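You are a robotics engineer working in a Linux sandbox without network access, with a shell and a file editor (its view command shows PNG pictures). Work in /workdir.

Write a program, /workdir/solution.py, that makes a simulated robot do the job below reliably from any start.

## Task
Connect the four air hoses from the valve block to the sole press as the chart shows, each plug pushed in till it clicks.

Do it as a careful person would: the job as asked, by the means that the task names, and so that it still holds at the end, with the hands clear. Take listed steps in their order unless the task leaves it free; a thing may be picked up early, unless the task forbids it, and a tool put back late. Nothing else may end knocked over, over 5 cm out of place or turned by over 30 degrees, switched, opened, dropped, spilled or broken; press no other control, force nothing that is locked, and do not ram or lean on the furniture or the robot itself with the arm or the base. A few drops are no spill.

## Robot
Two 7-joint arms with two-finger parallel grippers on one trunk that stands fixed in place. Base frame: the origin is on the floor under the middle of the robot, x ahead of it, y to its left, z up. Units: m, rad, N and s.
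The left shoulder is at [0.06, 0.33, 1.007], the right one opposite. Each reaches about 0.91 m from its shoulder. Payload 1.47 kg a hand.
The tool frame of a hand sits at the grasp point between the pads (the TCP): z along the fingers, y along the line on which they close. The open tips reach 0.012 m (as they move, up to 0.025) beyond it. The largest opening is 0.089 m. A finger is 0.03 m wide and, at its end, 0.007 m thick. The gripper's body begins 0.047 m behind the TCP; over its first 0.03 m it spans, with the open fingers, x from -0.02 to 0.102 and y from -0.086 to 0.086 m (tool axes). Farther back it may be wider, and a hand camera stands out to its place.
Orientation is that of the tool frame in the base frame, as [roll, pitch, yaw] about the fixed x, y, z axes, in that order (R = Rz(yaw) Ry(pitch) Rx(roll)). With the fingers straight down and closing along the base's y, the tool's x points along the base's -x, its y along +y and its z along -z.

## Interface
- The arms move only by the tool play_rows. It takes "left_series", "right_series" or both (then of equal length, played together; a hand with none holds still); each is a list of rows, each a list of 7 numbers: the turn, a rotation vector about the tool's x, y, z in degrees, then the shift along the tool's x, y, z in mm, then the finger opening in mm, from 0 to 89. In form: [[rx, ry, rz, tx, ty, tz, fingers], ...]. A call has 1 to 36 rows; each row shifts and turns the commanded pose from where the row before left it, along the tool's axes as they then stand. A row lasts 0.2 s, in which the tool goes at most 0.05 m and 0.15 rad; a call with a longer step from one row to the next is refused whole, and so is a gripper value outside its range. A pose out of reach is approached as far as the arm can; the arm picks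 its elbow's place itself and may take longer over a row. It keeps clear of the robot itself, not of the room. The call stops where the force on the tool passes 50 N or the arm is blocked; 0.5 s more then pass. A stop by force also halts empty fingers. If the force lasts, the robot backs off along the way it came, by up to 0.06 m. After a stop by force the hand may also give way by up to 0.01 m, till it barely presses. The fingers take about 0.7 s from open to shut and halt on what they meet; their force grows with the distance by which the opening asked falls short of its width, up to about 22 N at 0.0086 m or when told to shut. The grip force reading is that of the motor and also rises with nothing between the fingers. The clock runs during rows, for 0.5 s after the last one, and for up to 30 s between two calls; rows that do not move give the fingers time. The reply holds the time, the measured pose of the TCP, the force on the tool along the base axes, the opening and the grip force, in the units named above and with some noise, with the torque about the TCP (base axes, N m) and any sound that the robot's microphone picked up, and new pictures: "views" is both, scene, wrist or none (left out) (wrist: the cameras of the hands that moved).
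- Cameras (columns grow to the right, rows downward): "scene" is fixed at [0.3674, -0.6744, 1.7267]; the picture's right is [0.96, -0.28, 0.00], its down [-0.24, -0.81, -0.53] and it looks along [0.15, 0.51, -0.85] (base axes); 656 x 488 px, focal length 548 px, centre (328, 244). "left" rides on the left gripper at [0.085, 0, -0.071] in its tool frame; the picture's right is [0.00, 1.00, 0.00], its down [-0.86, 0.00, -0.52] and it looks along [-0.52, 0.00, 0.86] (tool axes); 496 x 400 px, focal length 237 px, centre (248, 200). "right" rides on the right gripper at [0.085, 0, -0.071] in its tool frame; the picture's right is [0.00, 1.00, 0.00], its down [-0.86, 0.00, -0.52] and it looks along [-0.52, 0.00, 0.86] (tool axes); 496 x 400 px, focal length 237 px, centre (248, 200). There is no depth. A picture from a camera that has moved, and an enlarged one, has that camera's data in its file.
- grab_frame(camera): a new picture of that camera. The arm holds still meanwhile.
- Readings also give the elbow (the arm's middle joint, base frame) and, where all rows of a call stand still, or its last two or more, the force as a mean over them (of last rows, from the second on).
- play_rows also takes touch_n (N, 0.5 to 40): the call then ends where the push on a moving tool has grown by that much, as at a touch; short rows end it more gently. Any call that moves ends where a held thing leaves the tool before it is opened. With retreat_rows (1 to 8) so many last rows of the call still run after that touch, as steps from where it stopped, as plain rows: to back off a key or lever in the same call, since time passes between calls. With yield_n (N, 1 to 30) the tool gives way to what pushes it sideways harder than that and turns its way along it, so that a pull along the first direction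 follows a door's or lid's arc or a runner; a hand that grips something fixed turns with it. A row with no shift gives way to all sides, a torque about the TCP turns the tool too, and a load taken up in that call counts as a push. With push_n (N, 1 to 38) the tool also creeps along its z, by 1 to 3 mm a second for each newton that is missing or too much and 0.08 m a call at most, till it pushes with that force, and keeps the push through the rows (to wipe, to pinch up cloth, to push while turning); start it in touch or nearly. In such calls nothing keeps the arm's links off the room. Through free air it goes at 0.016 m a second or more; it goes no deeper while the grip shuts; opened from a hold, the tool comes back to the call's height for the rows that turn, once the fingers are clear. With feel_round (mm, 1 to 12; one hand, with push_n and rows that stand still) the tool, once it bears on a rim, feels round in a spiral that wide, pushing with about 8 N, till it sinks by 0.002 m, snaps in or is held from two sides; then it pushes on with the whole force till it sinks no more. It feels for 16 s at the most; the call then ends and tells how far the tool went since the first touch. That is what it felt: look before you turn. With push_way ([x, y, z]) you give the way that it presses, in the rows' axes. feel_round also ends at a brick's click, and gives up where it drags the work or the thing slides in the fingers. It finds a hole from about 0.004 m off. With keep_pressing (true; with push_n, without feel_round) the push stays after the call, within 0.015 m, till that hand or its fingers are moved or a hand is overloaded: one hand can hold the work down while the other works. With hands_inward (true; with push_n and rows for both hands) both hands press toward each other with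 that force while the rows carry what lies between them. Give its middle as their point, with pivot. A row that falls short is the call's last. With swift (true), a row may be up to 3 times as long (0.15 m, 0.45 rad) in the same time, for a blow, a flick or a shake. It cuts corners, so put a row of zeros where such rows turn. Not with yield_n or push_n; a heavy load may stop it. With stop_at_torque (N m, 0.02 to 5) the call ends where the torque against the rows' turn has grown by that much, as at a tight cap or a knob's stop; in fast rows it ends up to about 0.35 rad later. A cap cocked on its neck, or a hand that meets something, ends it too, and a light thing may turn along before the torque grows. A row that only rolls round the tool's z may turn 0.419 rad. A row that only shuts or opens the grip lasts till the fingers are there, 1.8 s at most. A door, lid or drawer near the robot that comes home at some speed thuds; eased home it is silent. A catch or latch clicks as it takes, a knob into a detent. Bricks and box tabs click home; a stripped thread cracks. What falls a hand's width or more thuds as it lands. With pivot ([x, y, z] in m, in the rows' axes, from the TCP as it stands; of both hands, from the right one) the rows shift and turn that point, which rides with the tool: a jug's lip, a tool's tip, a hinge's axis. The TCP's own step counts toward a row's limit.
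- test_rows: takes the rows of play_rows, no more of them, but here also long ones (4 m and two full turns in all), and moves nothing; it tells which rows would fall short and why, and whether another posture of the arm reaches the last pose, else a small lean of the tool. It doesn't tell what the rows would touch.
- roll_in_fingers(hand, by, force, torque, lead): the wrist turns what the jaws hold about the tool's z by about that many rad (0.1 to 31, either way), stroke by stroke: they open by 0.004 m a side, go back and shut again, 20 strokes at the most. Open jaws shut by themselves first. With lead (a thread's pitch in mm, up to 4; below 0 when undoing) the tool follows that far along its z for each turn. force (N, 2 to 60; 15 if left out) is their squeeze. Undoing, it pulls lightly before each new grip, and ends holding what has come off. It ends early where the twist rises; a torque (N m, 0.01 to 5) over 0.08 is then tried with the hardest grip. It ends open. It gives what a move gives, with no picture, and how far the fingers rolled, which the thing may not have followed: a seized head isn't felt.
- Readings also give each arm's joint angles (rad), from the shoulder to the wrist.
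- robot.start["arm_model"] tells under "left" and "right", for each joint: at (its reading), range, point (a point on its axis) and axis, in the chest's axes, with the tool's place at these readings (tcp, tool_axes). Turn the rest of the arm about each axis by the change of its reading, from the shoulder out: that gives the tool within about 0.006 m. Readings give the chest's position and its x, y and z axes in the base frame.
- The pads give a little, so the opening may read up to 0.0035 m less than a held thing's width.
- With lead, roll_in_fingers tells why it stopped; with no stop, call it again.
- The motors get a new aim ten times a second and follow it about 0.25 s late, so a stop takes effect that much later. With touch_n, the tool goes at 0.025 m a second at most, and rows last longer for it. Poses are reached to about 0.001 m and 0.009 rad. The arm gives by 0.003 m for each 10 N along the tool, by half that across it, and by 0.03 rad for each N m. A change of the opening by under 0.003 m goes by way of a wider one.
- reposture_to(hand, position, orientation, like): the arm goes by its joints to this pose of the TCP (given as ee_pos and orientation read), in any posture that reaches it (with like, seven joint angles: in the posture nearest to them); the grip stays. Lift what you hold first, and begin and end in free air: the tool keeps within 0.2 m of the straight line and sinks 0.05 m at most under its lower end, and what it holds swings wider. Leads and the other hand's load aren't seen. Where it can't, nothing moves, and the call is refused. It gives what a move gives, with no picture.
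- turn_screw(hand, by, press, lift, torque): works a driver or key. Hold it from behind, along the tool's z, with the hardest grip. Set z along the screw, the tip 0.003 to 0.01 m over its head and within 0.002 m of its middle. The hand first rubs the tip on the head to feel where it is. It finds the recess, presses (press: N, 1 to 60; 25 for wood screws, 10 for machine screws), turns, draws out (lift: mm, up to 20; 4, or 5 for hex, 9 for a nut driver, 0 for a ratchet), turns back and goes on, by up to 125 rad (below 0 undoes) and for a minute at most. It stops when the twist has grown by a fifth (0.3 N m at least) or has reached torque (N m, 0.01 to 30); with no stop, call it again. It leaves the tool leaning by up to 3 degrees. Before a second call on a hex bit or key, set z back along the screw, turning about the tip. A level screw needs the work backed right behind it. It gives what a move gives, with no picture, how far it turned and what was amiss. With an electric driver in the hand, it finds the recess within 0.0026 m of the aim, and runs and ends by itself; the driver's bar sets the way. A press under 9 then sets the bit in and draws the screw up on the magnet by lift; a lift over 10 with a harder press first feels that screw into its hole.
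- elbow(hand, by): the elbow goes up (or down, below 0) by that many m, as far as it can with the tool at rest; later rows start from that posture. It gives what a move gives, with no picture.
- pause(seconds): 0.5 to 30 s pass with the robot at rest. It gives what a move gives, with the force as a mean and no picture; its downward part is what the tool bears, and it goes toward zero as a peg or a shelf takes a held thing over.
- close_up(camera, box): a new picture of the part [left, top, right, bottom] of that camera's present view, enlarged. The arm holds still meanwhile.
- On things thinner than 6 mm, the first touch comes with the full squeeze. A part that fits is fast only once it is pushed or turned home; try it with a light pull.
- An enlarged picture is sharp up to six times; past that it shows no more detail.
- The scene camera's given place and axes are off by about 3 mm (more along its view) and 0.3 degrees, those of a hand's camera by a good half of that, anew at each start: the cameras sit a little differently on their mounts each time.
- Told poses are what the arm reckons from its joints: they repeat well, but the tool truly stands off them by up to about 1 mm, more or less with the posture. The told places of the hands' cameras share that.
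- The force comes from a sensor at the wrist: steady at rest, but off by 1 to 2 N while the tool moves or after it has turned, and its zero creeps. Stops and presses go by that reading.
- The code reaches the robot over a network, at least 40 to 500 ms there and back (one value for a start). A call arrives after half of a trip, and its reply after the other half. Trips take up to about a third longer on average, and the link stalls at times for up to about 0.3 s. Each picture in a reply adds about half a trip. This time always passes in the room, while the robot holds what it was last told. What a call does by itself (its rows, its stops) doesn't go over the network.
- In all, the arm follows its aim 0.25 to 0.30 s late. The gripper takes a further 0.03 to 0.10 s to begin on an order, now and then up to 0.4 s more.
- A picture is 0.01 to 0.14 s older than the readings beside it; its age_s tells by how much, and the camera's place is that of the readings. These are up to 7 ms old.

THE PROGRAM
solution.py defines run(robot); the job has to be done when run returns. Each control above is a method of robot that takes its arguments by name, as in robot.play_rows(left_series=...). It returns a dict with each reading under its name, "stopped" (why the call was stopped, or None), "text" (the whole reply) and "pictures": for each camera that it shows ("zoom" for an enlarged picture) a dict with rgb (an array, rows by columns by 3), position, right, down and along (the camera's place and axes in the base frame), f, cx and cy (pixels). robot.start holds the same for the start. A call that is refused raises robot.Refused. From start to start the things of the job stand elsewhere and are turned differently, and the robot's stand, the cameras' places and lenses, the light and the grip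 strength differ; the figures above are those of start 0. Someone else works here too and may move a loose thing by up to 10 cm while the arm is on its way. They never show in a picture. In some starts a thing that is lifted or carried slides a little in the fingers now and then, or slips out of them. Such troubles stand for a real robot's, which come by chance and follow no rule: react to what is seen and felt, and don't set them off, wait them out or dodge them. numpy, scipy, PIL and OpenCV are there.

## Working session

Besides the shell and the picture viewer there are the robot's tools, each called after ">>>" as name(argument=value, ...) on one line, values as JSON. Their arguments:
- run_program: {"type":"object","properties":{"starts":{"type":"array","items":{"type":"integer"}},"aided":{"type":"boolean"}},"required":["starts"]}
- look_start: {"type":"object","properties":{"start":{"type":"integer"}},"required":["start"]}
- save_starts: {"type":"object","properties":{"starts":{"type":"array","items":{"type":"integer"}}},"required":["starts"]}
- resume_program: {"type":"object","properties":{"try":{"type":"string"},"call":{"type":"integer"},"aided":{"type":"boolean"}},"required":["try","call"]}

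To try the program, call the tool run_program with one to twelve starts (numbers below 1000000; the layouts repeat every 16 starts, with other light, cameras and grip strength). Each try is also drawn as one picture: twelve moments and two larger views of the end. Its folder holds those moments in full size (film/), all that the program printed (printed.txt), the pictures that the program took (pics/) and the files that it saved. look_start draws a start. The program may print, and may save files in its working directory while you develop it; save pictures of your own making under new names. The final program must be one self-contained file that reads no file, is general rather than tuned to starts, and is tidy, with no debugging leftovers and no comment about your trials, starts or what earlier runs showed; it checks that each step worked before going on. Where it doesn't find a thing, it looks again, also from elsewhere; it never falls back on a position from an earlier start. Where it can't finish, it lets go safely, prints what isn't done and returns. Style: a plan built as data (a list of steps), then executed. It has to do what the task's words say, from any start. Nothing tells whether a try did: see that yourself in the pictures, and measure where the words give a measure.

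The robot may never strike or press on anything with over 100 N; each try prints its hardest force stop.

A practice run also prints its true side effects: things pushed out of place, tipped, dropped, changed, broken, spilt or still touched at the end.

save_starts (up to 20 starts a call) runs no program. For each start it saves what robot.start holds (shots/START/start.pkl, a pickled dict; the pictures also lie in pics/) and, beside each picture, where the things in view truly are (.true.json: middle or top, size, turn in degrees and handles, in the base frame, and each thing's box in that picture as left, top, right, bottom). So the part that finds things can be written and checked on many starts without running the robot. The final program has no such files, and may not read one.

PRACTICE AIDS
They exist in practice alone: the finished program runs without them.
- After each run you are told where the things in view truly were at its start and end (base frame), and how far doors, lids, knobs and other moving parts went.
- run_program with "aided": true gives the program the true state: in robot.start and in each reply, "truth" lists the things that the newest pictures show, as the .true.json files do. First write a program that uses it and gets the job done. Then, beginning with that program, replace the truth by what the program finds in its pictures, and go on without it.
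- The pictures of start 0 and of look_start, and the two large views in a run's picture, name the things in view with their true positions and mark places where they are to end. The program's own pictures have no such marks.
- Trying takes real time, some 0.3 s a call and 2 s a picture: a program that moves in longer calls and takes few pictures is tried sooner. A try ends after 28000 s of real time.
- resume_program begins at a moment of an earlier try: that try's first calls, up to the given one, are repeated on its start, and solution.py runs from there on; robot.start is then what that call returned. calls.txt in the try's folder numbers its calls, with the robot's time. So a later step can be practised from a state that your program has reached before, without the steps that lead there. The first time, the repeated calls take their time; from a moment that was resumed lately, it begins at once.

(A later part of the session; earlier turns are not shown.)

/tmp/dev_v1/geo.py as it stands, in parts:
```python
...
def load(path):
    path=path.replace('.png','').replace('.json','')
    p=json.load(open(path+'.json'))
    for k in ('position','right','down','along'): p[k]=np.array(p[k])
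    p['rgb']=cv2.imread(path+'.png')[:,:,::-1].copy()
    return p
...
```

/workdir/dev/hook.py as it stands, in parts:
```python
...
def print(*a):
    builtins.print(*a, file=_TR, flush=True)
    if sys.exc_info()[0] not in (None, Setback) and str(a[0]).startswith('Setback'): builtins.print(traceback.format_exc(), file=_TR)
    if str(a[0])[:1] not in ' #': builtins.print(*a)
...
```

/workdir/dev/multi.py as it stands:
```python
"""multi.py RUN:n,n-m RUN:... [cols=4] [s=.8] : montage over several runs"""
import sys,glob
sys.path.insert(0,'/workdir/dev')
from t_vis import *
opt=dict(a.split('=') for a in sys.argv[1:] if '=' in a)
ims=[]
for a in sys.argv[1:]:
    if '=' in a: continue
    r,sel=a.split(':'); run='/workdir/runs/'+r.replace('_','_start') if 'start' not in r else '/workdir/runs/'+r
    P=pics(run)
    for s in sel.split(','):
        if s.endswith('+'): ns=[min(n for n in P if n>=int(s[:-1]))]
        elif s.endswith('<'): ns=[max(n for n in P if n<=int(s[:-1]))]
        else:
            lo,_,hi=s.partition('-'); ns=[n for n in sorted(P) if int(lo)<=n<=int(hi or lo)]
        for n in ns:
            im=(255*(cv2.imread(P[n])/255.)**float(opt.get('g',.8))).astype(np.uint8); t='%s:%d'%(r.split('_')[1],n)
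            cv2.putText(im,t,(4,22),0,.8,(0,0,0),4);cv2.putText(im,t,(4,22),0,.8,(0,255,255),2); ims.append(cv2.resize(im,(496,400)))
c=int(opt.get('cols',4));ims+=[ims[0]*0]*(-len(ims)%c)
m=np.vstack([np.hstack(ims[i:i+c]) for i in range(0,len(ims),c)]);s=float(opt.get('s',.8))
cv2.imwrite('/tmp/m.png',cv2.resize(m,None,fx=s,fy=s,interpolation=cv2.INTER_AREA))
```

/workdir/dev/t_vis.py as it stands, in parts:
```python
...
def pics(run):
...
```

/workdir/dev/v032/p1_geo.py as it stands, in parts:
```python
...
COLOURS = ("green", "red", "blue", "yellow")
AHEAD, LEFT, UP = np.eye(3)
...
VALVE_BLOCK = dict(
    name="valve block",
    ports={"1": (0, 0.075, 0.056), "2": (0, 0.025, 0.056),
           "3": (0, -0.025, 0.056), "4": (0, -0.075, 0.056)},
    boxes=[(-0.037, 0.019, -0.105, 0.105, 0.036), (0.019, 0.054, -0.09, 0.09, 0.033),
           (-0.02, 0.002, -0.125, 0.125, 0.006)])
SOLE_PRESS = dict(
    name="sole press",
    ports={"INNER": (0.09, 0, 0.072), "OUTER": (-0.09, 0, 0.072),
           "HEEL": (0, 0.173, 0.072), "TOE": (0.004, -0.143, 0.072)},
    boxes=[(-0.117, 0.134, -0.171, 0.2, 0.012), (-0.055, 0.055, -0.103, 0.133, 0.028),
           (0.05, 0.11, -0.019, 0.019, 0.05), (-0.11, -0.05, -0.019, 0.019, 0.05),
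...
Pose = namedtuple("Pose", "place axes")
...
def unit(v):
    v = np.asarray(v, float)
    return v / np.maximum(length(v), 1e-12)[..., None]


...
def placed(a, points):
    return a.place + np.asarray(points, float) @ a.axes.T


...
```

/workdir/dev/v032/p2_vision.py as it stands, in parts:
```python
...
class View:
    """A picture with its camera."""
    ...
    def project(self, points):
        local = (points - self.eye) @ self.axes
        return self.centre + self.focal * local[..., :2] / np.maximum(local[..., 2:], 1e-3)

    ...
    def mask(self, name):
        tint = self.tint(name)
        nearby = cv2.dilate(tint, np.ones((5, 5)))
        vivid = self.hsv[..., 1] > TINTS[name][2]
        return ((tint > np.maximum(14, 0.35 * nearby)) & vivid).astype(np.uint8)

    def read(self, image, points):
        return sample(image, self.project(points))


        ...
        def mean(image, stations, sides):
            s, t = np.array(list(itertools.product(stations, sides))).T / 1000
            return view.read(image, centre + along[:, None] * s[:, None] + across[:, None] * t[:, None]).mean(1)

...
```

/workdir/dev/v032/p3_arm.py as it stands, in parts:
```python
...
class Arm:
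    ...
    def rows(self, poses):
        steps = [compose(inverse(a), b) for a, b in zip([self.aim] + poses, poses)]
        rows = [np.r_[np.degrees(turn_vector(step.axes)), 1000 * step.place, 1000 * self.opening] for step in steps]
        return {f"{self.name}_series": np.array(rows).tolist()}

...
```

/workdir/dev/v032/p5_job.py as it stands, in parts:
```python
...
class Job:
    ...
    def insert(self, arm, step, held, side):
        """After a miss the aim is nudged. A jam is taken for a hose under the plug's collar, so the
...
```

```bash
cd /workdir; grep -n STEP runs/032_start58/trace.txt | head -30 | cut -c1-120; awk '/^#343/,/^#533/' runs/032_start58/trace.txt | cut -c1-200 | head -120
```

```text
10:#27 t=36 STEP ('yellow', 'OUTER', '4')
13:#29 t=36 STEP ('yellow', 'OUTER', '4')
31:#57 t=102 STEP ('yellow', 'OUTER', '4')
92:#124 t=222 STEP ('yellow', '4', 'OUTER')
125:#159 t=295 STEP ('blue', 'TOE', '3')
158:#198 t=367 STEP ('blue', '3', 'TOE')
161:#199 t=367 STEP ('blue', '3', 'TOE')
177:#223 t=425 STEP ('blue', '3', 'TOE')
212:#261 t=506 STEP ('red', '2', 'HEEL')
245:#294 t=572 STEP ('red', 'HEEL', '2')
248:#295 t=572 STEP ('red', 'HEEL', '2')
265:#319 t=617 STEP ('red', 'HEEL', '2')
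281:#343 t=678 STEP ('red', 'HEEL', '2')
318:#384 t=767 STEP ('green', '1', 'INNER')
351:#419 t=840 STEP ('green', 'INNER', '1')
355:#420 t=840 STEP ('green', 'INNER', '1')
372:#439 t=893 STEP ('green', 'INNER', '1')
409:#489 t=1008 STEP ('red', 'HEEL', '2')
418:#533 t=1110 STEP ('red', 'HEEL', '2')
427:#577 t=1204 STEP ('red', 'HEEL', '2')
436:#621 t=1297 STEP ('red', 'HEEL', '2')
448:#671 t=1405 STEP ('red', 'HEEL', '2')
460:#722 t=1512 STEP ('red', 'HEEL', '2')
478:#787 t=1680 STEP ('red', '2', 'HEEL')
516:#829 t=1764 STEP ('red', 'HEEL', '2')
532:#846 t=1806 STEP ('red', 'HEEL', '2')
558:#882 t=1894 STEP ('red', 'HEEL', '2')
578:#904 t=1942 STEP ('red', 'HEEL', '2')
599:#922 t=1966 STEP ('red', 'HEEL', '2')
#343 t=678 STEP ('red', 'HEEL', '2')
     supports [0.99]
  #346 t=682 measure_plug red -> P([ 0.507  -0.1196  0.7487] z=[-0.797 -0.604  0.005] room 1.000)
  #347 t=685 find_plugs red -> [P([ 0.507  -0.1196  0.7487] z=[-0.797 -0.604  0.005] room 1.000)]
  #347 t=685 best_routes -> [R(left c4.9 l53 s200), R(right c6.1 l45 s210), R(right c7.0 l53 s210)]
     supports [0.98]
  #350 t=691 measure_plug red -> P([ 0.5065 -0.1203  0.7488] z=[-0.8   -0.6    0.029] room 1.000)
     supports [0.97]
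  #352 t=693 measure_plug red -> P([ 0.5066 -0.1204  0.749 ] z=[-0.798 -0.603  0.013] room 1.000)
   #356 play_rows stopped in row 16 (left hand): the force on the tool changed by as much as was asked; the commanded pose now lies on the row's line, as far along as the tool got  []
   #358 grip left 0 [ 0.5074 -0.12    0.7695] w 0.016 27.2 q [ 0.52  1.01  0.11  1.17  0.55  1.27 -2.16]
     supports [0.92]
  #359 t=704 measure_held -> P([-0.0113 -0.0001  0.0162] z=[ 0.806 -0.004  0.592])
     supports [0.88, 0.78, 0.74, 0.88, 0.72, 0.71, 0.88, 0.5, 0.69, 0.18, 0.19, 0.16, 0.3, 0.29, 0.34, 0.15, 0.32, 0.27, 0.14, 0.15, 0.1, 0.34, 0.3, 0.24, 0.3, 0.72, 0.88]
  #363 t=724 measure_held -> P([-0.0145 -0.0001  0.0177] z=[ 0.81  -0.005  0.586])
     socket [ 0.7101 -0.0669  0.8125] 0.91
     supports [0.88]
  #365 t=727 measure_held -> P([-0.0142  0.0002  0.0178] z=[ 0.803 -0.004  0.596])
     socket [ 0.7105 -0.0667  0.8123] 0.44
  #365 t=727 line_up -> [[ 0.7105 -0.0667  0.8123], P([-0.0142  0.0002  0.0178] z=[ 0.803 -0.004  0.596])]
      aim-pose [ 0.  -0.4 -0.6] pos [ 0.6896 -0.0753  0.8424] F [-0.01 -0.08 -0.3 ] w 0.016 27.9
      aim-pose [ 0.3  0.  -2. ] pos [ 0.6893 -0.0757  0.8388] F [-0.81  0.22  1.5 ] w 0.016 27.7
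      aim-pose [-0.1  0.5 -3.1] pos [ 0.6891 -0.0758  0.8384] F [-1.58  0.77  4.65] w 0.016 28.0
      aim-pose [-0.4 -0.1 -3.1] pos [ 0.6885 -0.0747  0.8369] F [-0.67  0.4   4.02] w 0.016 27.7
      aim-pose [-0.8  0.3 -4.4] pos [ 0.6882 -0.0746  0.836 ] F [-0.3   0.07  5.38] w 0.016 28.2
      aim-pose [-1.3  0.6 -6.2] pos [ 0.6881 -0.0746  0.8356] F [ 1.31 -0.24  6.7 ] w 0.016 27.9
      aim-pose [-1.5  1.  -7.6] pos [ 0.6882 -0.0747  0.8348] F [0.51 0.18 8.87] w 0.016 28.0
      aim-pose [-1.8  1.3 -9.4] pos [ 0.6882 -0.0746  0.8344] F [-0.74  0.06 10.38] w 0.016 27.8
      aim-pose [ -2.4   1.6 -10.9] pos [ 0.688  -0.0745  0.8337] F [ 0.12 -0.39 12.12] w 0.016 28.1
   #378 play_rows None HEARD snap []
      aim-pose [-2.7  1.4 -9.4] pos [ 0.6879 -0.0741  0.83  ] F [ 3.23 -2.03  9.73] w 0.016 28.1
      aim-pose [-0.2 -0.1 -2.5] pos [ 0.6881 -0.0743  0.8301] F [ 1.81 -0.78  3.25] w 0.016 27.9
      aim-pose [ 0.7 -0.5 -0.2] pos [ 0.6883 -0.0745  0.8303] F [-1.5   0.79  0.33] w 0.016 27.5
  #380 t=749 push -> True
  #380 t=749 push_home -> home
  #380 t=749 plug_in -> True
   #381 grip left 0.024 [ 0.6892 -0.0742  0.8308] w 0.0236 0.1 q [ 1.1   1.01 -0.56  1.31 -0.69  0.63 -1.41]
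#384 t=767 STEP ('green', '1', 'INNER')
  #386 t=767 find_plugs green -> [P([0.4802 0.2535 0.748 ] z=[-0.719  0.695  0.   ] room 1.000), P([ 0.587 -0.155  0.748] z=[-0.766 -0.643  0.   ] room 1.000)]
  #386 t=767 best_routes -> [R(left c1.6 l45 s130)]
     supports [0.97]
  #389 t=775 measure_plug green -> P([0.4779 0.2571 0.748 ] z=[-0.697  0.716  0.02 ] room 1.000)
     supports [0.96]
  #391 t=778 measure_plug green -> P([0.4778 0.2573 0.7486] z=[-0.696  0.718  0.018] room 1.000)
   #393 play_rows stopped in row 16 (left hand): the force on the tool changed by as much as was asked; the commanded pose now lies on the row's line, as far along as the tool got  []
   #395 grip left 0 [0.4813 0.2541 0.7688] w 0.016 27.9 q [ 0.4   0.73 -0.06  1.66 -0.28  1.5   2.82]
     supports [0.95]
  #396 t=786 measure_held -> P([-0.0112 -0.      0.0174] z=[ 0.704 -0.001  0.71 ])
     supports [0.94]
  #400 t=800 measure_held -> P([-0.0138 -0.0001  0.018 ] z=[0.711 0.003 0.703])
     socket [0.6528 0.1899 0.7974] 0.9
     supports [0.95]
  #402 t=803 measure_held -> P([-0.0138 -0.0002  0.018 ] z=[ 0.713 -0.001  0.701])
     socket [0.653  0.1897 0.7972] 0.71
  #402 t=803 line_up -> [[0.653  0.1897 0.7972], P([-0.0138 -0.0002  0.018 ] z=[ 0.713 -0.001  0.701])]
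      aim-pose [1.3 0.2 0.5] pos [0.6383 0.2076 0.8297] F [-0.21 -0.11 -0.4 ] w 0.016 27.7
      aim-pose [ 1.2  0.2 -0.7] pos [0.6384 0.2076 0.8259] F [-0.93 -0.39  2.06] w 0.016 27.9
      aim-pose [ 0.5  0.2 -1.9] pos [0.6383 0.2077 0.8249] F [-1.24 -0.43  4.18] w 0.016 27.9
      aim-pose [-0.4  0.1 -3.2] pos [0.6383 0.2078 0.824 ] F [ 0.19 -0.24  5.24] w 0.016 28.0
      aim-pose [-0.9  0.1 -4.9] pos [0.6383 0.2079 0.8235] F [-0.47  0.15  7.21] w 0.016 27.7
      aim-pose [-1.5  0.6 -6.1] pos [0.6383 0.2076 0.8225] F [ 0.14 -0.18  9.41] w 0.016 27.7
      aim-pose [-1.7  0.7 -8. ] pos [0.638  0.2076 0.8222] F [-0.14 -0.32 11.06] w 0.016 28.3
   #413 play_rows None HEARD snap []
      aim-pose [-2.5  0.5 -6.7] pos [0.6382 0.2078 0.8187] F [ 1.96 -0.99  9.22] w 0.016 27.8
      aim-pose [-0.2  0.1 -0.3] pos [0.6385 0.2076 0.819 ] F [ 3.48 -0.62  0.19] w 0.016 27.9
      aim-pose [ 0.9 -0.1  0.1] pos [0.6386 0.2076 0.819 ] F [ 0.71 -0.44  0.71] w 0.016 27.6
  #415 t=822 push -> True
  #415 t=822 push_home -> home
  #415 t=822 plug_in -> True
   #416 grip left 0.024 [0.6386 0.2076 0.819 ] w 0.0236 0.1 q [-0.16  0.46  0.3   2.07  1.49  0.41  0.99]
#419 t=840 STEP ('green', 'INNER', '1')
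  #420 t=840 find_plugs green -> [P([ 0.5874 -0.1594  0.748 ] z=[-0.719 -0.695  0.   ] room 1.000)]
  #420 t=840 best_routes -> []
  #420 t=840 plug_in -> False
#420 t=840 STEP ('green', 'INNER', '1')
     supports [0.7, 0.8, 0.72, 0.7, 0.8, 0.5, 0.8, 0.8, 0.76, 0.35, 0.4, 0.42, 0.61, 0.59, 0.49, 0.35, 0.42, 0.37, 0.63, 0.44, 0.52, 0.43, 0.46, 0.4, 0.77, 0.8, 0.77]
  #423 t=843 measure_plug green -> P([ 0.5828 -0.1624  0.7562] z=[-0.678 -0.623 -0.39 ] room 1.000)
  #424 t=846 find_plugs green -> [P([ 0.5828 -0.1624  0.7562] z=[-0.678 -0.623 -0.39 ] room 1.000)]
  #424 t=846 best_routes -> []
  #424 t=846 plug_in -> False
  #424 t=846 rests -> [P([ 0.5109 -0.211   0.749 ] z=[-0.105 -0.994 -0.   ]), P([ 0.4909 -0.2111  0.749 ] z=[-0.12  -0.993 -0.   ]), P([ 0.5209 -0.2309  0.749 ] z=[-0.093 -0.996 -0.   ])]
  #424 t=846 removals -> [R(right c0.0 l-70 s0), R(right c0.0 l-70 s0), R(right c0.0 l88 s0), R(right c0.0 l-50 s0)]
     supports [0.91]
  #427 t=852 measure_plug green -> P([ 0.5826 -0.1646  0.7562] z=[-0.667 -0.615 -0.422] room 1.000)
     supports [0.61, 0.75, 0.69, 0.56, 0.75, 0.69, 0.74, 0.75, 0.8, 0.29, 0.23, 0.24, 0.42, 0.75, 0.7, 0.24, 0.25, 0.23, 0.55, 0.53, 0.66, 0.29, 0.3, 0.3, 0.8, 0.66, 0.65]
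  #429 t=855 measure_plug green -> P([ 0.5822 -0.1633  0.7646] z=[-0.643 -0.595 -0.482] room 1.000)
   #433 grip right 0 [ 0.5734 -0.1709  0.7817] w 0.0139 28.3 q [ 0.28  0.39 -0.05  2.25  2.18  0.48 -2.57]
   #435 play_rows stopped in row 24 (right hand): the force on the tool changed by as much as was asked; the commanded pose now lies on the row's line, as far along as the tool got  []
  #435 t=876 lay_down -> None
  #435 t=876 lay_aside -> True
   #436 grip right 0.024 [ 0.5069 -0.2175  0.7768] w 0.024 0.0 q [ 0.24  0.29 -0.08  2.32  0.72  0.56 -1.91]
#439 t=893 STEP ('green', 'INNER', '1')
     supports [0.98]
  #442 t=896 measure_plug green -> P([ 0.5061 -0.212   0.7482] z=[-0.7   -0.714  0.001] room 1.000)
  #443 t=899 find_plugs green -> [P([ 0.5061 -0.212   0.7482] z=[-0.7   -0.714  0.001] room 1.000)]
  #443 t=899 best_routes -> [R(right c3.5 l45 s200)]
     supports [0.98]
  #446 t=907 measure_plug green -> P([ 0.5066 -0.2112  0.7471] z=[-0.701 -0.713  0.012] room 1.000)
     supports [0.98]
  #448 t=909 measure_plug green -> P([ 0.5065 -0.2114  0.7474] z=[-0.699 -0.715 -0.002] room 1.000)
   #451 play_rows stopped in row 15 (right hand): the force on the tool changed by as much as was asked; the commanded pose now lies on the row's line, as far along as the tool got  []
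   #453 grip right 0 [ 0.509  -0.2086  0.7697] w 0.016 27.9 q [ 0.45  0.85 -0.05  1.44 -0.24  1.59  2.83]
     supports [0.97]
  #454 t=918 measure_held -> P([-0.013   0.0002  0.0183] z=[0.714 0.004 0.7  ])
     supports [0.97]
  #458 t=941 measure_held -> P([-0.0136 -0.0001  0.019 ] z=[0.724 0.004 0.689])
     socket [ 0.8009 -0.2404  0.8136] 0.92
     supports [0.9]
  #460 t=944 measure_held -> P([-0.0136  0.      0.0191] z=[0.72  0.002 0.694])
     socket [ 0.8005 -0.2405  0.8137] 0.71
  #460 t=944 line_up -> [[ 0.8005 -0.2405  0.8137], P([-0.0136  0.      0.0191] z=[0.72  0.002 0.694])]
      aim-pose [ 0.2  1.3 -0.2] pos [ 0.7786 -0.2486  0.8477] F [ 0.27 -0.24 -0.12] w 0.016 27.5
      aim-pose [ 0.   0.8 -1.4] pos [ 0.7788 -0.2481  0.8439] F [0.22 0.3  1.33] w 0.016 27.8
      aim-pose [ 0.2  1.  -1.6] pos [ 0.7786 -0.2482  0.8426] F [-0.32  0.37  3.21] w 0.016 28.0
      aim-pose [-0.4  1.1 -3.3] pos [ 0.7784 -0.2481  0.8421] F [ 0.05 -0.13  4.54] w 0.016 28.0
      aim-pose [-1.1  1.2 -4.8] pos [ 0.7785 -0.2482  0.8414] F [0.89 0.77 5.26] w 0.016 28.0
      aim-pose [-1.5  1.3 -6.4] pos [ 0.7785 -0.2481  0.8408] F [ 0.15 -0.21  7.56] w 0.016 28.0
      aim-pose [-2.   1.4 -8.1] pos [ 0.7784 -0.2482  0.8403] F [0.39 0.15 8.45] w 0.016 27.7
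      aim-pose [-2.4  1.2 -9.9] pos [ 0.7782 -0.2479  0.8399] F [ 1.17 -0.25 10.22] w 0.016 27.7
   #471 play_rows None HEARD snap []
```

```bash
cd /workdir; python dev/multi.py 032_58:352-386,484-490 cols=5 s=.7
```

```text
(no output)
```

View /tmp/m.png

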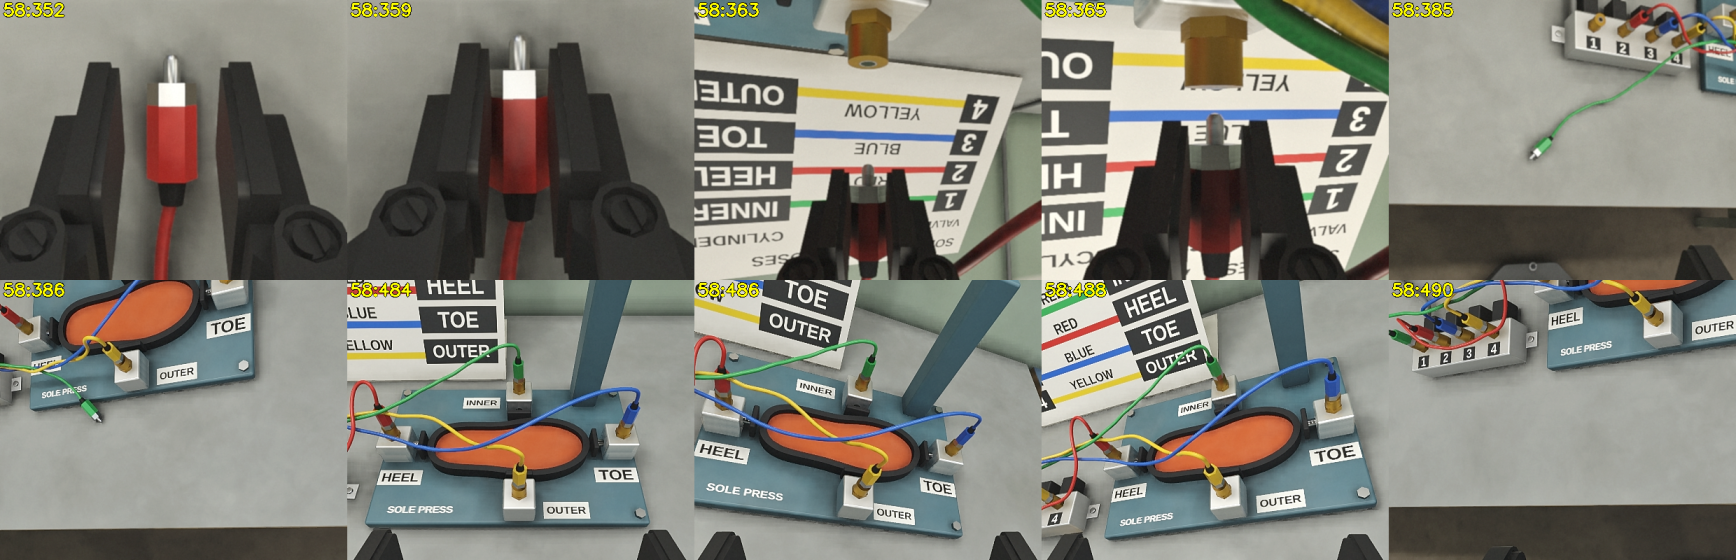

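```bash
cd /workdir; cat dev/t_insp.py; grep -n "def mask" -A32 dev/p2_vision.py; grep -n "def read" -A14 dev/p2_vision.py | head -40
```

```text
import sys; sys.path.insert(0,'dev')
from t_vis import *
import re
C={'1':'green','2':'red','3':'blue','4':'yellow','HEEL':'red','TOE':'blue','OUTER':'yellow','INNER':'green'}
for run in sorted(sum((glob.glob('/workdir/runs/%s*'%a) for a in sys.argv[1:]),[])):
    txt=open(run+'/trace.txt').read()
    if not 'inspect' in txt: continue
    log=pickle.load(open(glob.glob(run+'/**/log.pkl',recursive=True)[0],'rb'));st=[e for e in log if e[0]=='state'][0]
    P=pics(run)
    for m in re.finditer(r'#(\d+) t=\d+ inspect',txt):
        n=int(m.group(1))
        for k in [k for k in P if n-11<k<=n]:
            p=load(P[k]);best=None
            for F,pose in zip((VALVE_BLOCK,SOLE_PRESS),st[2]):
                pose=Pose(*pose)
                if abs(p['position'][1]-pose.place[1])>.12 or p['position'][2]<1.05: continue
                v=View(p,*st[4][0 if pose.place[1]>0 else 1]);out=[]
                for name,q in F['ports'].items():
                    q=placed(pose,q)
                    sh=[v.read(v.mask(C[name]),q+np.array([[(0,y,z) for z in np.linspace(a,b,8)] for y in(-.004,0,.004)])).mean(1).max() for a,b in((.013,.027),(.018,.03))]
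                    out.append('%s %.2f/%.2f/%.2f'%(name[0],*sh,socket_mouth(v,q,-.006)[1]))
                print(run[-11:],k,' | '.join(out))
52:    def mask(self, name):
53-        tint = self.tint(name)
54-        nearby = cv2.dilate(tint, np.ones((5, 5)))
55-        vivid = self.hsv[..., 1] > TINTS[name][2]
56-        return ((tint > np.maximum(14, 0.35 * nearby)) & vivid).astype(np.uint8)
57-
58-    def read(self, image, points):
59-        return sample(image, self.project(points))
60-
61-
62-def sample(image, pixels):
63-    grid = np.asarray(pixels, np.float32)
64-    flat = grid.reshape(-1, grid.shape[-2], 2)
65-    return cv2.remap(np.asarray(image, np.float32), flat, None, cv2.INTER_LINEAR,
66-                     borderMode=cv2.BORDER_REPLICATE).reshape(grid.shape[:-1] + image.shape[2:])
67-
68-
69-def blobs(mask, least=1):
70-    """The pixels (column, row) of each connected part of a mask."""
71-    count, labels, stats, _ = cv2.connectedComponentsWithStats(mask.astype(np.uint8))
72-    found = []
73-    for label in range(1, count):
74-        left, top, width, height, area = stats[label]
75-        if area >= least:
76-            part = labels[top:top + height, left:left + width] == label
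77-            found.append(np.argwhere(part)[:, ::-1] + (left, top))
78-    return found
79-
80-
81-def grey_gains(rgb):
82-    """The channel gains that take a camera's colour cast off the grey things that it sees."""
83-    pixels = rgb.reshape(-1, 3)[::5].astype(float)
84-    gains = np.ones(3)
58:    def read(self, image, points):
59-        return sample(image, self.project(points))
60-
61-
62-def sample(image, pixels):
63-    grid = np.asarray(pixels, np.float32)
64-    flat = grid.reshape(-1, grid.shape[-2], 2)
65-    return cv2.remap(np.asarray(image, np.float32), flat, None, cv2.INTER_LINEAR,
66-                     borderMode=cv2.BORDER_REPLICATE).reshape(grid.shape[:-1] + image.shape[2:])
67-
68-
69-def blobs(mask, least=1):
70-    """The pixels (column, row) of each connected part of a mask."""
71-    count, labels, stats, _ = cv2.connectedComponentsWithStats(mask.astype(np.uint8))
72-    found = []
--
201:def read_labels(cells, words):
202-    """Which of the words stands in each black cell, or None where that isn't plain."""
203-    seen, known = [], []
204-    for cell in cells:
205-        dark = cell < np.mean(np.percentile(cell, (5, 95)))
206-        parts = blobs(dark, 50)
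207-        if not parts:
208-            return None
209-        box = np.zeros(cell.shape, np.uint8)
210-        cv2.fillConvexPoly(box, cv2.convexHull(max(parts, key=len).astype(np.int32)), 1)
211-        seen.append(print_pattern(cv2.erode(box, np.ones((7, 7)), borderValue=0) & ~dark))
212-    for word in words:
213-        sheet = np.zeros((120, 500), np.uint8)
214-        cv2.putText(sheet, word, (20, 95), cv2.FONT_HERSHEY_SIMPLEX, 3, 1, 11)
215-        known.append(print_pattern(sheet))
--
224:def read_chart(view):
225-    """The chart's rows, one for each valve in turn, as (valve, hose colour, cylinder), or None."""
226-    bars = []
227-    for colour in COLOURS:
228-        lines = []
229-        for blob in blobs(view.mask(colour), 80):
230-            short, long = sorted(cv2.minAreaRect(blob.astype(np.float32))[1])
231-            if 7 * short < long < 40 * short and len(blob) > 0.7 * (short + 1) * (long + 1):
```

```bash
cd /workdir; cat dev/t_vis.py; cat dev/hook.py; cat dev/state.py
```

```text
import sys,glob,pickle,json,time
exec(open('dev/p1_geo.py').read()+open('dev/p2_vision.py').read())
sys.path.insert(0,'dev'); from geo import load
def V(f,off=(0,0,0)):
    p=load(f);return View(p,grey_gains(p['rgb']),off)
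def draw(v,pose,outline,scale=2,gamma=.6):
    im=cv2.resize((255*np.clip(v.rgb[:,:,::-1]/255.,0,1)**gamma).astype(np.uint8),None,fx=scale,fy=scale,interpolation=cv2.INTER_CUBIC)
    e=outline(placed(inverse(pose),v.eye))
    for (u,w),t in zip((v.project(placed(pose,e.points))+.5)*scale-.5,e.tinted): cv2.circle(im,(int(round(u)),int(round(w))),1,(255,0,255) if t else (0,255,255),-1)
    return im
def pics(run):
    import os
    run=run if os.path.isdir(run) else glob.glob('/workdir/runs/%s*'%run)[0]
    fs=[f for f in sorted(glob.glob(run+'/pics/*.png'),key=lambda f:int(os.path.basename(f).split('_')[0])) if not os.path.basename(f).startswith('000')]
    ns=[int(l.split()[0]) for l in open(run+'/calls.txt') if 'grab_frame' in l or 'close_up' in l]
    if '/015_' in run:
        for r in [int(l.split()[0][1:]) for l in open(run+'/printed.txt') if 'REFUSED' in l]: ns=[n+(n>=r) for n in ns]
    if len(fs)<len(ns):
        first=int(open(run+'/calls.txt').read().split('\n')[-2].split()[0])-int([l for l in open(run+'/trace.txt') if l.startswith('calls')][0].split()[1])
        ns=[n-first for n in ns if n>first]
    if len(fs)!=len(ns): print('mismatch',len(fs),len(ns))
    return dict(zip(ns,fs))
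if __name__=='__main__':
  for s in list(range(32))+[48,64]:
    out=[]
    for c in('scene','left','right'):
        v=V(f'shots/{s}/pics/000_{c}');r=[spot_fixture(v,F,.74) for F in(VALVE_BLOCK,SOLE_PRESS)];ch=read_chart(v)
        out.append(' '.join('-' if x is None else '%.3f,%.3f'%tuple(x.place[:2]) for x in r)+' '+('-' if ch is None else ''.join(a+b[0]+c[0] for a,b,c in ch)))
    print(s,' | '.join(out))
  P='runs/008_start0/pics/'
  L=[V(P+n) for n in('000_left','002_left','015_left')];R=[V(P+n) for n in('000_right','005_right','007_right')]
  ol,orr=mount_offset(L),mount_offset(R);print(ol,orr,mount_offset(L[2:]),mount_offset(R[2:]))
  print(read_chart(V(P+'018_left')),read_chart(V(P+'019_zoom')))
  for n,o,F in(('016_zoom',ol,VALVE_BLOCK),('015_left',ol,VALVE_BLOCK),('008_zoom',orr,SOLE_PRESS),('007_right',orr,SOLE_PRESS)):
    v=V(P+n,o);r=spot_fixture(V(P+'000_scene'),F,.74);m=measure_fixture(v,F,r);print(n,m.place,heading(m.axes[:,0]),[socket_mouth(v,p,.018)[1].round(2) for p in placed(m,list(F['ports'].values()))])
  for n,o in(('002_left',ol),('005_right',orr)):
    v=V(P+n,o)
    for c in COLOURS: print(n,c,[(p.place.round(3).tolist(),int(np.degrees(heading(p.axes[:,2])))) for p in spot_plugs(v,c,.747)])


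# ======== DEV HOOK
import time, functools, pickle, traceback
np.set_printoptions(precision=4, suppress=True, linewidth=200)
import builtins, sys
_TR = open('trace.txt', 'w')
def print(*a):
    builtins.print(*a, file=_TR, flush=True)
    if sys.exc_info()[0] not in (None, Setback) and str(a[0]).startswith('Setback'): builtins.print(traceback.format_exc(), file=_TR)
    if str(a[0])[:1] not in ' #': builtins.print(*a)
def _f(x):
    if isinstance(x, Plug): return 'P(%s z=%s room %.3f)' % (x.place, x.axes[:, 2].round(3), x.room)
    if isinstance(x, Pose): return 'P(%s z=%s)' % (x.place, x.axes[:, 2].round(3))
    if isinstance(x, Route): return 'R(%s c%.1f l%d s%d)' % (x.arm.name, x.cost, round(np.degrees(x.lean or 0)), round(np.degrees(x.side or 0)))
    if isinstance(x, Arm): return x.name
    if isinstance(x, View): return 'view'
    if isinstance(x, (list, tuple)): return '[' + ', '.join(_f(y) for y in x[:4]) + ']'
    if isinstance(x, (float, np.floating)): return '%.4f' % x
    return str(x)
class _Link:
    n = 0; clock = 0; detail = False
    def __init__(s, r): s.r = r; s.start = r.start; s.Refused = r.Refused
    def __getattr__(s, k):
        def call(**a):
            _Link.n += 1
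            try: r = getattr(s.r, k)(**a)
            except s.Refused as e: _Link.n -= 1; print('   #%d REFUSED' % _Link.n, k, e); raise
            _Link.clock = r.get('clock', _Link.clock)
            if r.get('stopped') or r.get('heard') or 'short' in r['text']:
                print('   #%d' % _Link.n, k, r.get('stopped'), 'HEARD %s' % r['heard'] if r.get('heard') else '', [l for l in r['text'].split('\n') if 'short' in l])
            return r
        return call
def _trace(owner, name, args=()):
    f = getattr(owner, name) if owner else globals()[name]
    @functools.wraps(f)
    def g(*a, **k):
        r = f(*a, **k)
        print('  #%d t=%.0f' % (_Link.n, _Link.clock), name, *[_f(a[i]) for i in args], '->', _f(r)); return r
    setattr(owner, name, g) if owner else globals().__setitem__(name, g)
for _n, _a in dict(survey=(), find_fixture=(), find_plugs=(1,), measure_plug=(2,), push_home=(), lay_down=(), draw_out=(), measure_held=(), line_up=(), push=(), lay_aside=(), rake=(), plug_in=(), inspect=()).items():
    if hasattr(Job, _n): _trace(Job, _n, _a)
_trace(Bench, 'best_routes'); _trace(None, 'mount_offset'); _trace(Bench, 'removals'); _trace(Bench, 'rests'); _trace(Bench, 'strokes')
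_LOG = []
_fs = fit_shape
def fit_shape(views, colour, *a):
    r = _fs(views, colour, *a); _S.append(round(float(r[1]), 2))
    if colour == 'brass': print('     socket', r[0].place, _S.pop()); _LOG.append(('socket', _Link.n, a[1], r[0], views[-1].eye, views[-1].axes))
    return r
_S = []
_fp = fit_plug
def fit_plug(view, colour, guess, *a, **k):
    _S.clear(); r = _fp(view, colour, guess, *a, **k); print('     supports', _S); _LOG.append(('plug', _Link.n, guess, r, view.eye, view.axes, colour, a, k)); return r
_mv = Arm.move
def _move(s, *g, **k):
    r = _mv(s, *g, **k)
    if _Link.detail:
        print('      aim-pose', ((s.aim.place - s.pose.place) * 1000).round(1), 'pos', s.pose.place, 'F', s.force, 'w', s.reading('grip_width'), s.reading('grip_force'))
        _LOG.append(('move', _Link.n, s.name, tuple(s.aim), tuple(s.pose), s.joints, s.force, s.reading('torque')))
    return r
Arm.move = _move
_gr = Arm.grip
def _grip(s, o):
    _gr(s, o)
    if o < .05: print('   #%d grip' % _Link.n, s.name, o, s.pose.place, 'w', s.reading('grip_width'), s.reading('grip_force'), 'q', s.joints.round(2))
Arm.grip = _grip
_pu = Job.push
def _push(s, *a):
    _Link.detail = True; _LOG.append(('push', _Link.n))
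    try: return _pu(s, *a)
    finally: _Link.detail = False
Job.push = _push
_co = Job.connect
def _connect(s, step, *a):
    print('#%d t=%.0f STEP' % (_Link.n, _Link.clock), tuple(step))
    _LOG.append(('state', _Link.n, [tuple(p) for _, p in s.bench.fixtures], dict(s.bench.plugged), [(a.gains, a.offset) for a in s.arms], tuple(step)))
    return _co(s, step, *a)
Job.connect = _connect
_run = run
def run(robot):
    t = time.time()
    try: _run(_Link(robot))
    finally:
        print('calls', _Link.n, 'clock', _Link.clock, 'real %.0f' % (time.time() - t))
        pickle.dump([[tuple(y)[:2] if isinstance(y, (Pose, Plug)) else y for y in x] for x in _LOG], open('log.pkl', 'wb'))
import sys,pickle,time,types,glob
exec(''.join(open(f'/workdir/dev/{n}.py').read() for n in('p1_geo','p2_vision','p3_arm','p4_cell','p5_job')))
np.set_printoptions(precision=3,suppress=True,linewidth=170)
def state(run,call):
    log=pickle.load(open(f'/workdir/runs/{run}/log.pkl','rb'));s=[e for e in log if e[0]=='state' and e[1]<=call][-1]
    n=int(run.split('start')[1]);n=n if glob.glob(f'/workdir/shots/{n}') else n%16
    job=Job(types.SimpleNamespace(start=pickle.load(open(f'/workdir/shots/{n}/start.pkl','rb'))))
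    job.bench=Bench(*(Pose(*p) for p in s[2]));job.bench.plugged=dict(s[3]);return job,job.bench,Step(*s[5])
def P(p,z): return Plug(np.array(p),axes_from(z,UP),1)
```

```bash
cd /workdir; sed -n 1,58p dev/p2_vision.py; cat > dev/t_insp2.py <<'E'
import sys; sys.path.insert(0,'dev')
from t_vis import *
run='/workdir/runs/032_start58'
log=pickle.load(open(run+'/log.pkl','rb'));st=[e for e in log if e[0]=='state'][0]
P=pics(run);rows=[]
for k in (484,486,488):
    v=View(load(P[k]),*st[4][1]);pose=Pose(*st[2][1]);q=placed(pose,SOLE_PRESS['ports']['HEEL'])
    pts=q+np.array([[(0,y,z) for z in np.linspace(.018,.029,8)] for y in(-.004,0,.004)])
    print(k,v.read(v.mask('red'),pts).mean(1),v.read(v.rgb,pts)[1].round(),v.read(v.hsv,pts)[1].round(2))
    u,w=v.project(pts).reshape(-1,2).mean(0).astype(int);u=max(u,40)
    im=np.clip(v.rgb[:,:,::-1],0,255).astype(np.uint8).copy();m=np.dstack([v.mask('red')*255]*3)
    for a,b in v.project(pts).reshape(-1,2).astype(int): m[b,max(a,0)]=(0,255,0)
    rows.append(np.vstack([cv2.resize(x[w-40:w+40,u-40:u+40],None,fx=5,fy=5,interpolation=0) for x in(im,m)]))
cv2.imwrite('/tmp/m.png',np.hstack(rows))
E
python dev/t_insp2.py
```

```text
# ---------------------------------------------------------------- pictures

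# Hue, half its range in degrees, and the least saturation.
TINTS = dict(red=(-3, 14, 0.3), yellow=(52, 11, 0.3), green=(137, 24, 0.3), blue=(224, 15, 0.36),
             brass=(41, 13, 0.27))


class View:
    """A picture with its camera."""

    def __init__(self, shot, gains=1.0, offset=(0, 0, 0)):
        self.axes = np.column_stack([shot["right"], shot["down"], shot["along"]])
        self.eye = np.asarray(shot["position"]) + self.axes @ offset
        self.focal = shot["f"]
        self.centre = np.array([shot["cx"], shot["cy"]]) - 0.5
        self.rgb = cv2.GaussianBlur((shot["rgb"] * gains).astype(np.float32), (0, 0), 0.7)
        self.hsv = cv2.cvtColor(self.rgb, cv2.COLOR_RGB2HSV)
        self.bright = np.ascontiguousarray(self.hsv[..., 2])
        self.size = np.array(self.bright.shape[::-1])
        self.tints = {}

    def project(self, points):
        local = (points - self.eye) @ self.axes
        return self.centre + self.focal * local[..., :2] / np.maximum(local[..., 2:], 1e-3)

    def shows(self, points, border=0):
        pixels = self.project(points)
        return np.all((pixels >= border) & (pixels <= self.size - 1 - border), axis=-1)

    def ray(self, pixels):
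        flat = (np.asarray(pixels) - self.centre) / self.focal
        return unit(flat @ self.axes[:, :2].T + self.axes[:, 2])

    def on_level(self, pixels, level):
        ray = self.ray(pixels)
        return self.eye + ray * (level - self.eye[2]) / np.minimum(ray[..., 2:], -1e-3)

    def grain(self, point):
        """The size of a pixel at that point."""
        return (point - self.eye) @ self.axes[:, 2] / self.focal

    def tint(self, name):
        """How strongly each pixel has this colour."""
        if name not in self.tints:
            hue, spread, least = TINTS[name]
            off = np.abs((self.hsv[..., 0] - hue + 180) % 360 - 180)
            saturation = self.hsv[..., 1]
            self.tints[name] = (saturation * self.bright * np.clip((spread - off) / 4 + 0.5, 0, 1)
                                * np.clip(2 * saturation / least - 0.8, 0, 1))
        return self.tints[name]

    def mask(self, name):
        tint = self.tint(name)
        nearby = cv2.dilate(tint, np.ones((5, 5)))
        vivid = self.hsv[..., 1] > TINTS[name][2]
        return ((tint > np.maximum(14, 0.35 * nearby)) & vivid).astype(np.uint8)

    def read(self, image, points):
484 [0.0195 0.     0.    ] [[103.  68.  30.]
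 [ 81.  83.  34.]
 [ 44.  97.  38.]
 [ 67. 155.  85.]
 [ 90. 178. 109.]
 [ 45. 101.  54.]
 [ 10.  27.  10.]
 [ 17.  19.  16.]] [[ 31.     0.71 102.92]
 [ 62.97   0.62  89.52]
 [113.17   0.63  97.36]
 [132.56   0.57 155.5 ]
 [133.17   0.5  178.09]
 [129.16   0.58 100.62]
 [118.94   0.63  27.35]
 [ 86.12   0.16  18.67]]
486 [0.125  0.0469 0.    ] [[ 69.  44.  25.]
 [ 44.  85.  39.]
 [ 60. 146.  79.]
 [ 85. 179. 104.]
 [ 84. 151.  80.]
 [ 54.  73.  31.]
 [ 20.  19.   8.]
 [ 19.  18.  15.]] [[ 29.65   0.63  69.12]
 [112.35   0.56  85.07]
 [132.7    0.59 146.24]
 [132.21   0.52 179.29]
 [116.81   0.49 151.18]
 [ 85.01   0.59  72.97]
 [ 51.72   0.59  20.85]
 [ 45.94   0.19  18.55]]
488 [0.     0.     0.0078] [[109.  58.  22.]
 [131. 103.  51.]
 [ 79.  94.  37.]
 [ 50. 114.  51.]
 [ 76. 163.  94.]
 [ 67. 138.  80.]
 [ 17.  47.  18.]
 [ 15.  20.  12.]] [[ 24.67   0.8  108.53]
 [ 39.56   0.61 130.72]
 [ 75.43   0.62  96.43]
 [119.37   0.6  114.07]
 [132.47   0.54 162.67]
 [131.12   0.53 137.68]
 [122.31   0.64  46.74]
 [ 99.66   0.39  20.47]]
```

View /tmp/m.png

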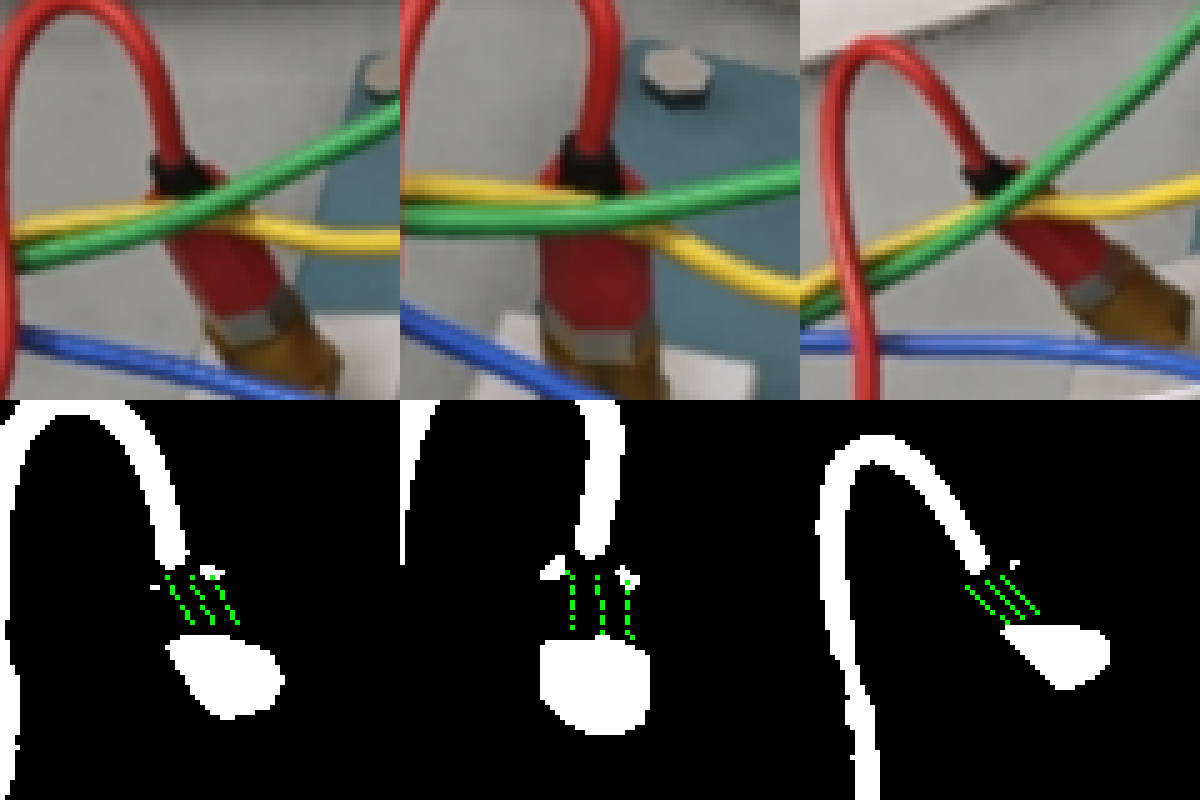

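```bash
cd /workdir; grep -n "COLLAR\|BOOT\|FLAT\|SOCKET_RADIUS" dev/p1_geo.py; cat > dev/t_insp.py <<'E'
import sys; sys.path.insert(0,'dev')
from t_vis import *
import re
C={'1':'green','2':'red','3':'blue','4':'yellow','HEEL':'red','TOE':'blue','OUTER':'yellow','INNER':'green'}
def evid(v,colour,port):
    low=0.014 if colour=='yellow' else 0.006
    across=unit(np.cross(port-v.eye,UP))
    pts=port+np.array([[y*across+z*UP for z in np.linspace(low,0.024,12)] for y in(-.004,0,.004)])
    own=v.read(v.mask(colour),pts)
    oth=cv2.dilate(np.max([v.mask(c) for c in COLOURS],0),np.ones((3,3)))
    return own.mean(),1-v.read(oth,pts).mean()
R=[]
for run in sorted(sum((glob.glob('/workdir/runs/%s*'%a) for a in sys.argv[1:]),[])):
    try: txt=open(run+'/trace.txt').read()
    except: continue
    if not 'inspect' in txt: continue
    log=pickle.load(open(glob.glob(run+'/**/log.pkl',recursive=True)[0],'rb'));sts=[e for e in log if e[0]=='state'];st=sts[0]
    P=pics(run)
    for m in re.finditer(r'#(\d+) t=\d+ inspect',txt):
        n=int(m.group(1))
        nxt=[e for e in sts if e[1]>=n]
        pl=nxt[0][3] if nxt else (C if 'All four' in txt else sts[-1][3])
        for k in [k for k in P if n-13<k<=n]:
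            p=load(P[k])
            for F,pose in zip((VALVE_BLOCK,SOLE_PRESS),st[2]):
                pose=Pose(*pose)
                d=np.array(p['position'])-pose.place
                if abs(d[1])>.12 or abs(d[0]+.27)>.01 or abs(d[2]-.37)>.01: continue
                v=View(p,*st[4][0 if pose.place[1]>0 else 1])
                for name,q in F['ports'].items():
                    R.append((run.split('/')[-1],k,name,name in pl,*evid(v,C[name],placed(pose,q))))
pickle.dump(R,open('/tmp/R.pkl','wb'))
print(len(R))
for r in R:
    if (r[3] and (r[4]<.6 or r[5]>.2)) or not r[3]: print(*r[:4],'%.2f %.2f'%r[4:])
E
python dev/t_insp.py 017 02 03
```

```text
24:BODY, COLLAR, TIP, BOOT = 0.0115, 0.0185, 0.0285, -0.0195
25:FLAT, CORNER, PIN = 0.007, 0.00808, 0.0027      # radii
27:SOCKET_RADIUS, RING_RADIUS, SOCKET_HEIGHT = 0.0089, 0.004, 0.021
540
017_start13 465 INNER False 0.00 1.00
017_start13 523 INNER False 0.00 1.00
017_start14 503 4 True 0.58 0.00
017_start26 534 HEEL False 0.00 0.42
017_start26 670 4 True 0.12 0.11
017_start26 672 4 True 0.07 0.11
017_start26 674 4 True 0.43 0.12
017_start26 677 HEEL False 0.00 1.00
017_start26 741 4 True 0.13 0.24
017_start26 743 4 True 0.05 0.12
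017_start26 745 4 True 0.50 0.09
017_start26 748 HEEL False 0.00 1.00
023_start26 166 HEEL False 1.00 0.00
023_start26 168 HEEL False 1.00 0.00
024_start26 124 1 False 0.00 0.71
024_start26 124 4 True 0.33 0.23
024_start26 126 1 False 0.00 0.73
024_start26 126 4 True 0.24 0.02
024_start26 128 1 False 0.00 1.00
024_start26 131 INNER False 0.00 1.00
024_start26 131 HEEL False 1.00 0.00
025_start23 425 3 True 0.46 0.00
026_start28 332 4 True 0.00 0.92
026_start28 335 4 True 0.01 0.82
026_start42 573 OUTER True 0.08 0.73
026_start42 575 OUTER True 0.00 0.96
026_start42 577 OUTER True 0.00 1.00
026_start42 575 OUTER True 0.00 0.96
026_start42 577 OUTER True 0.00 1.00
026_start42 583 OUTER True 0.10 0.75
026_start42 585 OUTER True 0.03 0.92
026_start42 587 OUTER True 0.00 1.00
029_start42 45 INNER False 1.00 0.00
030_start42 6 OUTER False 0.19 0.60
030_start42 8 OUTER False 0.03 0.89
030_start42 10 OUTER False 0.00 1.00
030_start42 195 OUTER False 0.22 0.57
031_start42 6 OUTER False 0.19 0.60
031_start42 8 OUTER False 0.07 0.82
031_start42 10 OUTER False 0.00 0.99
031_start42 104 OUTER False 1.00 0.00
032_start34 433 INNER False 0.00 0.99
032_start34 433 OUTER False 0.00 1.00
032_start34 435 INNER False 0.00 0.94
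032_start34 435 OUTER False 0.00 1.00
032_start34 437 INNER False 0.00 0.97
032_start34 437 OUTER False 0.00 1.00
032_start39 426 3 True 0.26 0.00
032_start39 426 4 True 0.47 0.34
032_start45 384 4 True 0.00 0.61
032_start45 386 4 True 0.03 0.77
032_start46 407 4 True 0.03 0.08
032_start46 409 4 True 0.52 0.15
032_start46 411 4 True 0.16 0.15
032_start47 380 OUTER True 0.50 0.00
032_start47 382 OUTER True 0.41 0.10
032_start47 384 OUTER True 0.50 0.01
032_start58 479 3 True 0.27 0.00
032_start58 484 HEEL False 0.51 0.00
032_start58 486 HEEL False 0.60 0.00
032_start58 488 HEEL False 0.53 0.01
032_start58 779 2 False 0.00 1.00
032_start58 781 2 False 0.00 1.00
032_start58 783 2 False 0.00 1.00
032_start58 786 HEEL False 0.28 0.45
032_start58 881 HEEL False 0.00 0.74
032_start58 944 HEEL False 0.00 0.34
```

```bash
cd /workdir; cat > dev/t_insp2.py <<'E'
import sys; sys.path.insert(0,'dev')
from t_vis import *
C={'1':'green','2':'red','3':'blue','4':'yellow','HEEL':'red','TOE':'blue','OUTER':'yellow','INNER':'green'}
rows=[]
for a in sys.argv[1:]:
    r,k,name=a.split(':');k=int(k);run='/workdir/runs/'+r.replace('_','_start')
    log=pickle.load(open(glob.glob(run+'/**/log.pkl',recursive=True)[0],'rb'));st=[e for e in log if e[0]=='state'][0]
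    i=int(len(name)>1);F=(VALVE_BLOCK,SOLE_PRESS)[i];pose=Pose(*st[2][i])
    v=View(load(pics(run)[k]),*st[4][0 if pose.place[1]>0 else 1]);q=placed(pose,F['ports'][name])
    pts=q+np.array([[(0,y,z) for z in np.linspace(.014,.024,4)] for y in(-.004,0,.004)])
    print(a,st[4][0][0],st[4][1][0],v.read(v.hsv,pts)[1].round(2).tolist())
    u,w=v.project(pts).reshape(-1,2).mean(0).astype(int);u=max(u,40)
    im=np.clip(v.rgb[:,:,::-1],0,255).astype(np.uint8).copy();m=np.dstack([v.mask(C[name])*255]*3)
    for a,b in v.project(pts).reshape(-1,2).astype(int): m[b,max(a,0)]=(0,255,0)
    rows.append(np.vstack([cv2.resize(x[w-40:w+40,u-40:u+40],None,fx=3,fy=3,interpolation=0) for x in(im,m)]))
cv2.imwrite('/tmp/m.png',np.hstack(rows))
E
python dev/t_insp2.py 026_28:332:4 026_28:335:4 032_45:384:4 032_45:386:4 032_46:407:4 017_26:741:4 032_58:786:HEEL | cut -c1-330
```

```text
026_28:332:4 [1.0119 0.9819 1.0105] [1.0186 0.9709 1.0148] [[26.229999542236328, 0.8500000238418579, 93.36000061035156], [29.790000915527344, 0.8399999737739563, 100.05000305175781], [33.0, 0.8100000023841858, 107.58000183105469], [37.720001220703125, 0.8899999856948853, 112.31999969482422]]
026_28:335:4 [1.0119 0.9819 1.0105] [1.0186 0.9709 1.0148] [[21.020000457763672, 0.8399999737739563, 104.38999938964844], [29.81999969482422, 0.8399999737739563, 97.16999816894531], [32.400001525878906, 0.8299999833106995, 102.98999786376953], [35.630001068115234, 0.8999999761581421, 109.79000091552734]]
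032_45:384:4 [0.9895 0.975  1.0426] [0.9695 0.9843 1.0538] [[3.180000066757202, 0.7599999904632568, 160.27999877929688], [20.610000610351562, 0.8700000047683716, 84.7699966430664], [36.060001373291016, 0.8100000023841858, 67.55999755859375], [36.86000061035156, 0.8600000143051147, 76.5999984741211]]
032_45:386:4 [0.9895 0.975  1.0426] [0.9695 0.9843 1.0538] [[20.110000610351562, 0.8700000047683716, 103.69999694824219], [30.520000457763672, 0.8399999737739563, 98.87000274658203], [32.09000015258789, 0.8799999952316284, 112.04000091552734], [40.0099983215332, 0.7400000095367432, 139.77000427246094]]
032_46:407:4 [0.9812 0.998  1.0238] [1.0333 0.9878 0.982 ] [[39.650001525878906, 0.800000011920929, 103.18000030517578], [15.210000038146973, 0.8500000238418579, 99.75], [3.3499999046325684, 0.7400000095367432, 157.80999755859375], [19.469999313354492, 0.7799999713897705, 139.25999450683594]]
017_26:741:4 [0.9798 0.9785 1.0455] [0.9822 0.9837 1.039 ] [[3.759999990463257, 0.7900000214576721, 169.2100067138672], [11.279999732971191, 0.7699999809265137, 175.5500030517578], [35.810001373291016, 0.8100000023841858, 112.16000366210938], [42.68000030517578, 0.8999999761581421, 107.58999633789062]]
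032_58:786:HEEL [0.9783 0.9805 1.0462] [1.     0.9831 1.0183] [[4.360000133514404, 0.6399999856948853, 194.9499969482422], [46.25, 0.36000001430511475, 147.7899932861328], [86.19999694824219, 0.05000000074505806, 154.60000610351562], [44.52000045776367, 0.019999999552965164, 153.39999389648438]]
```

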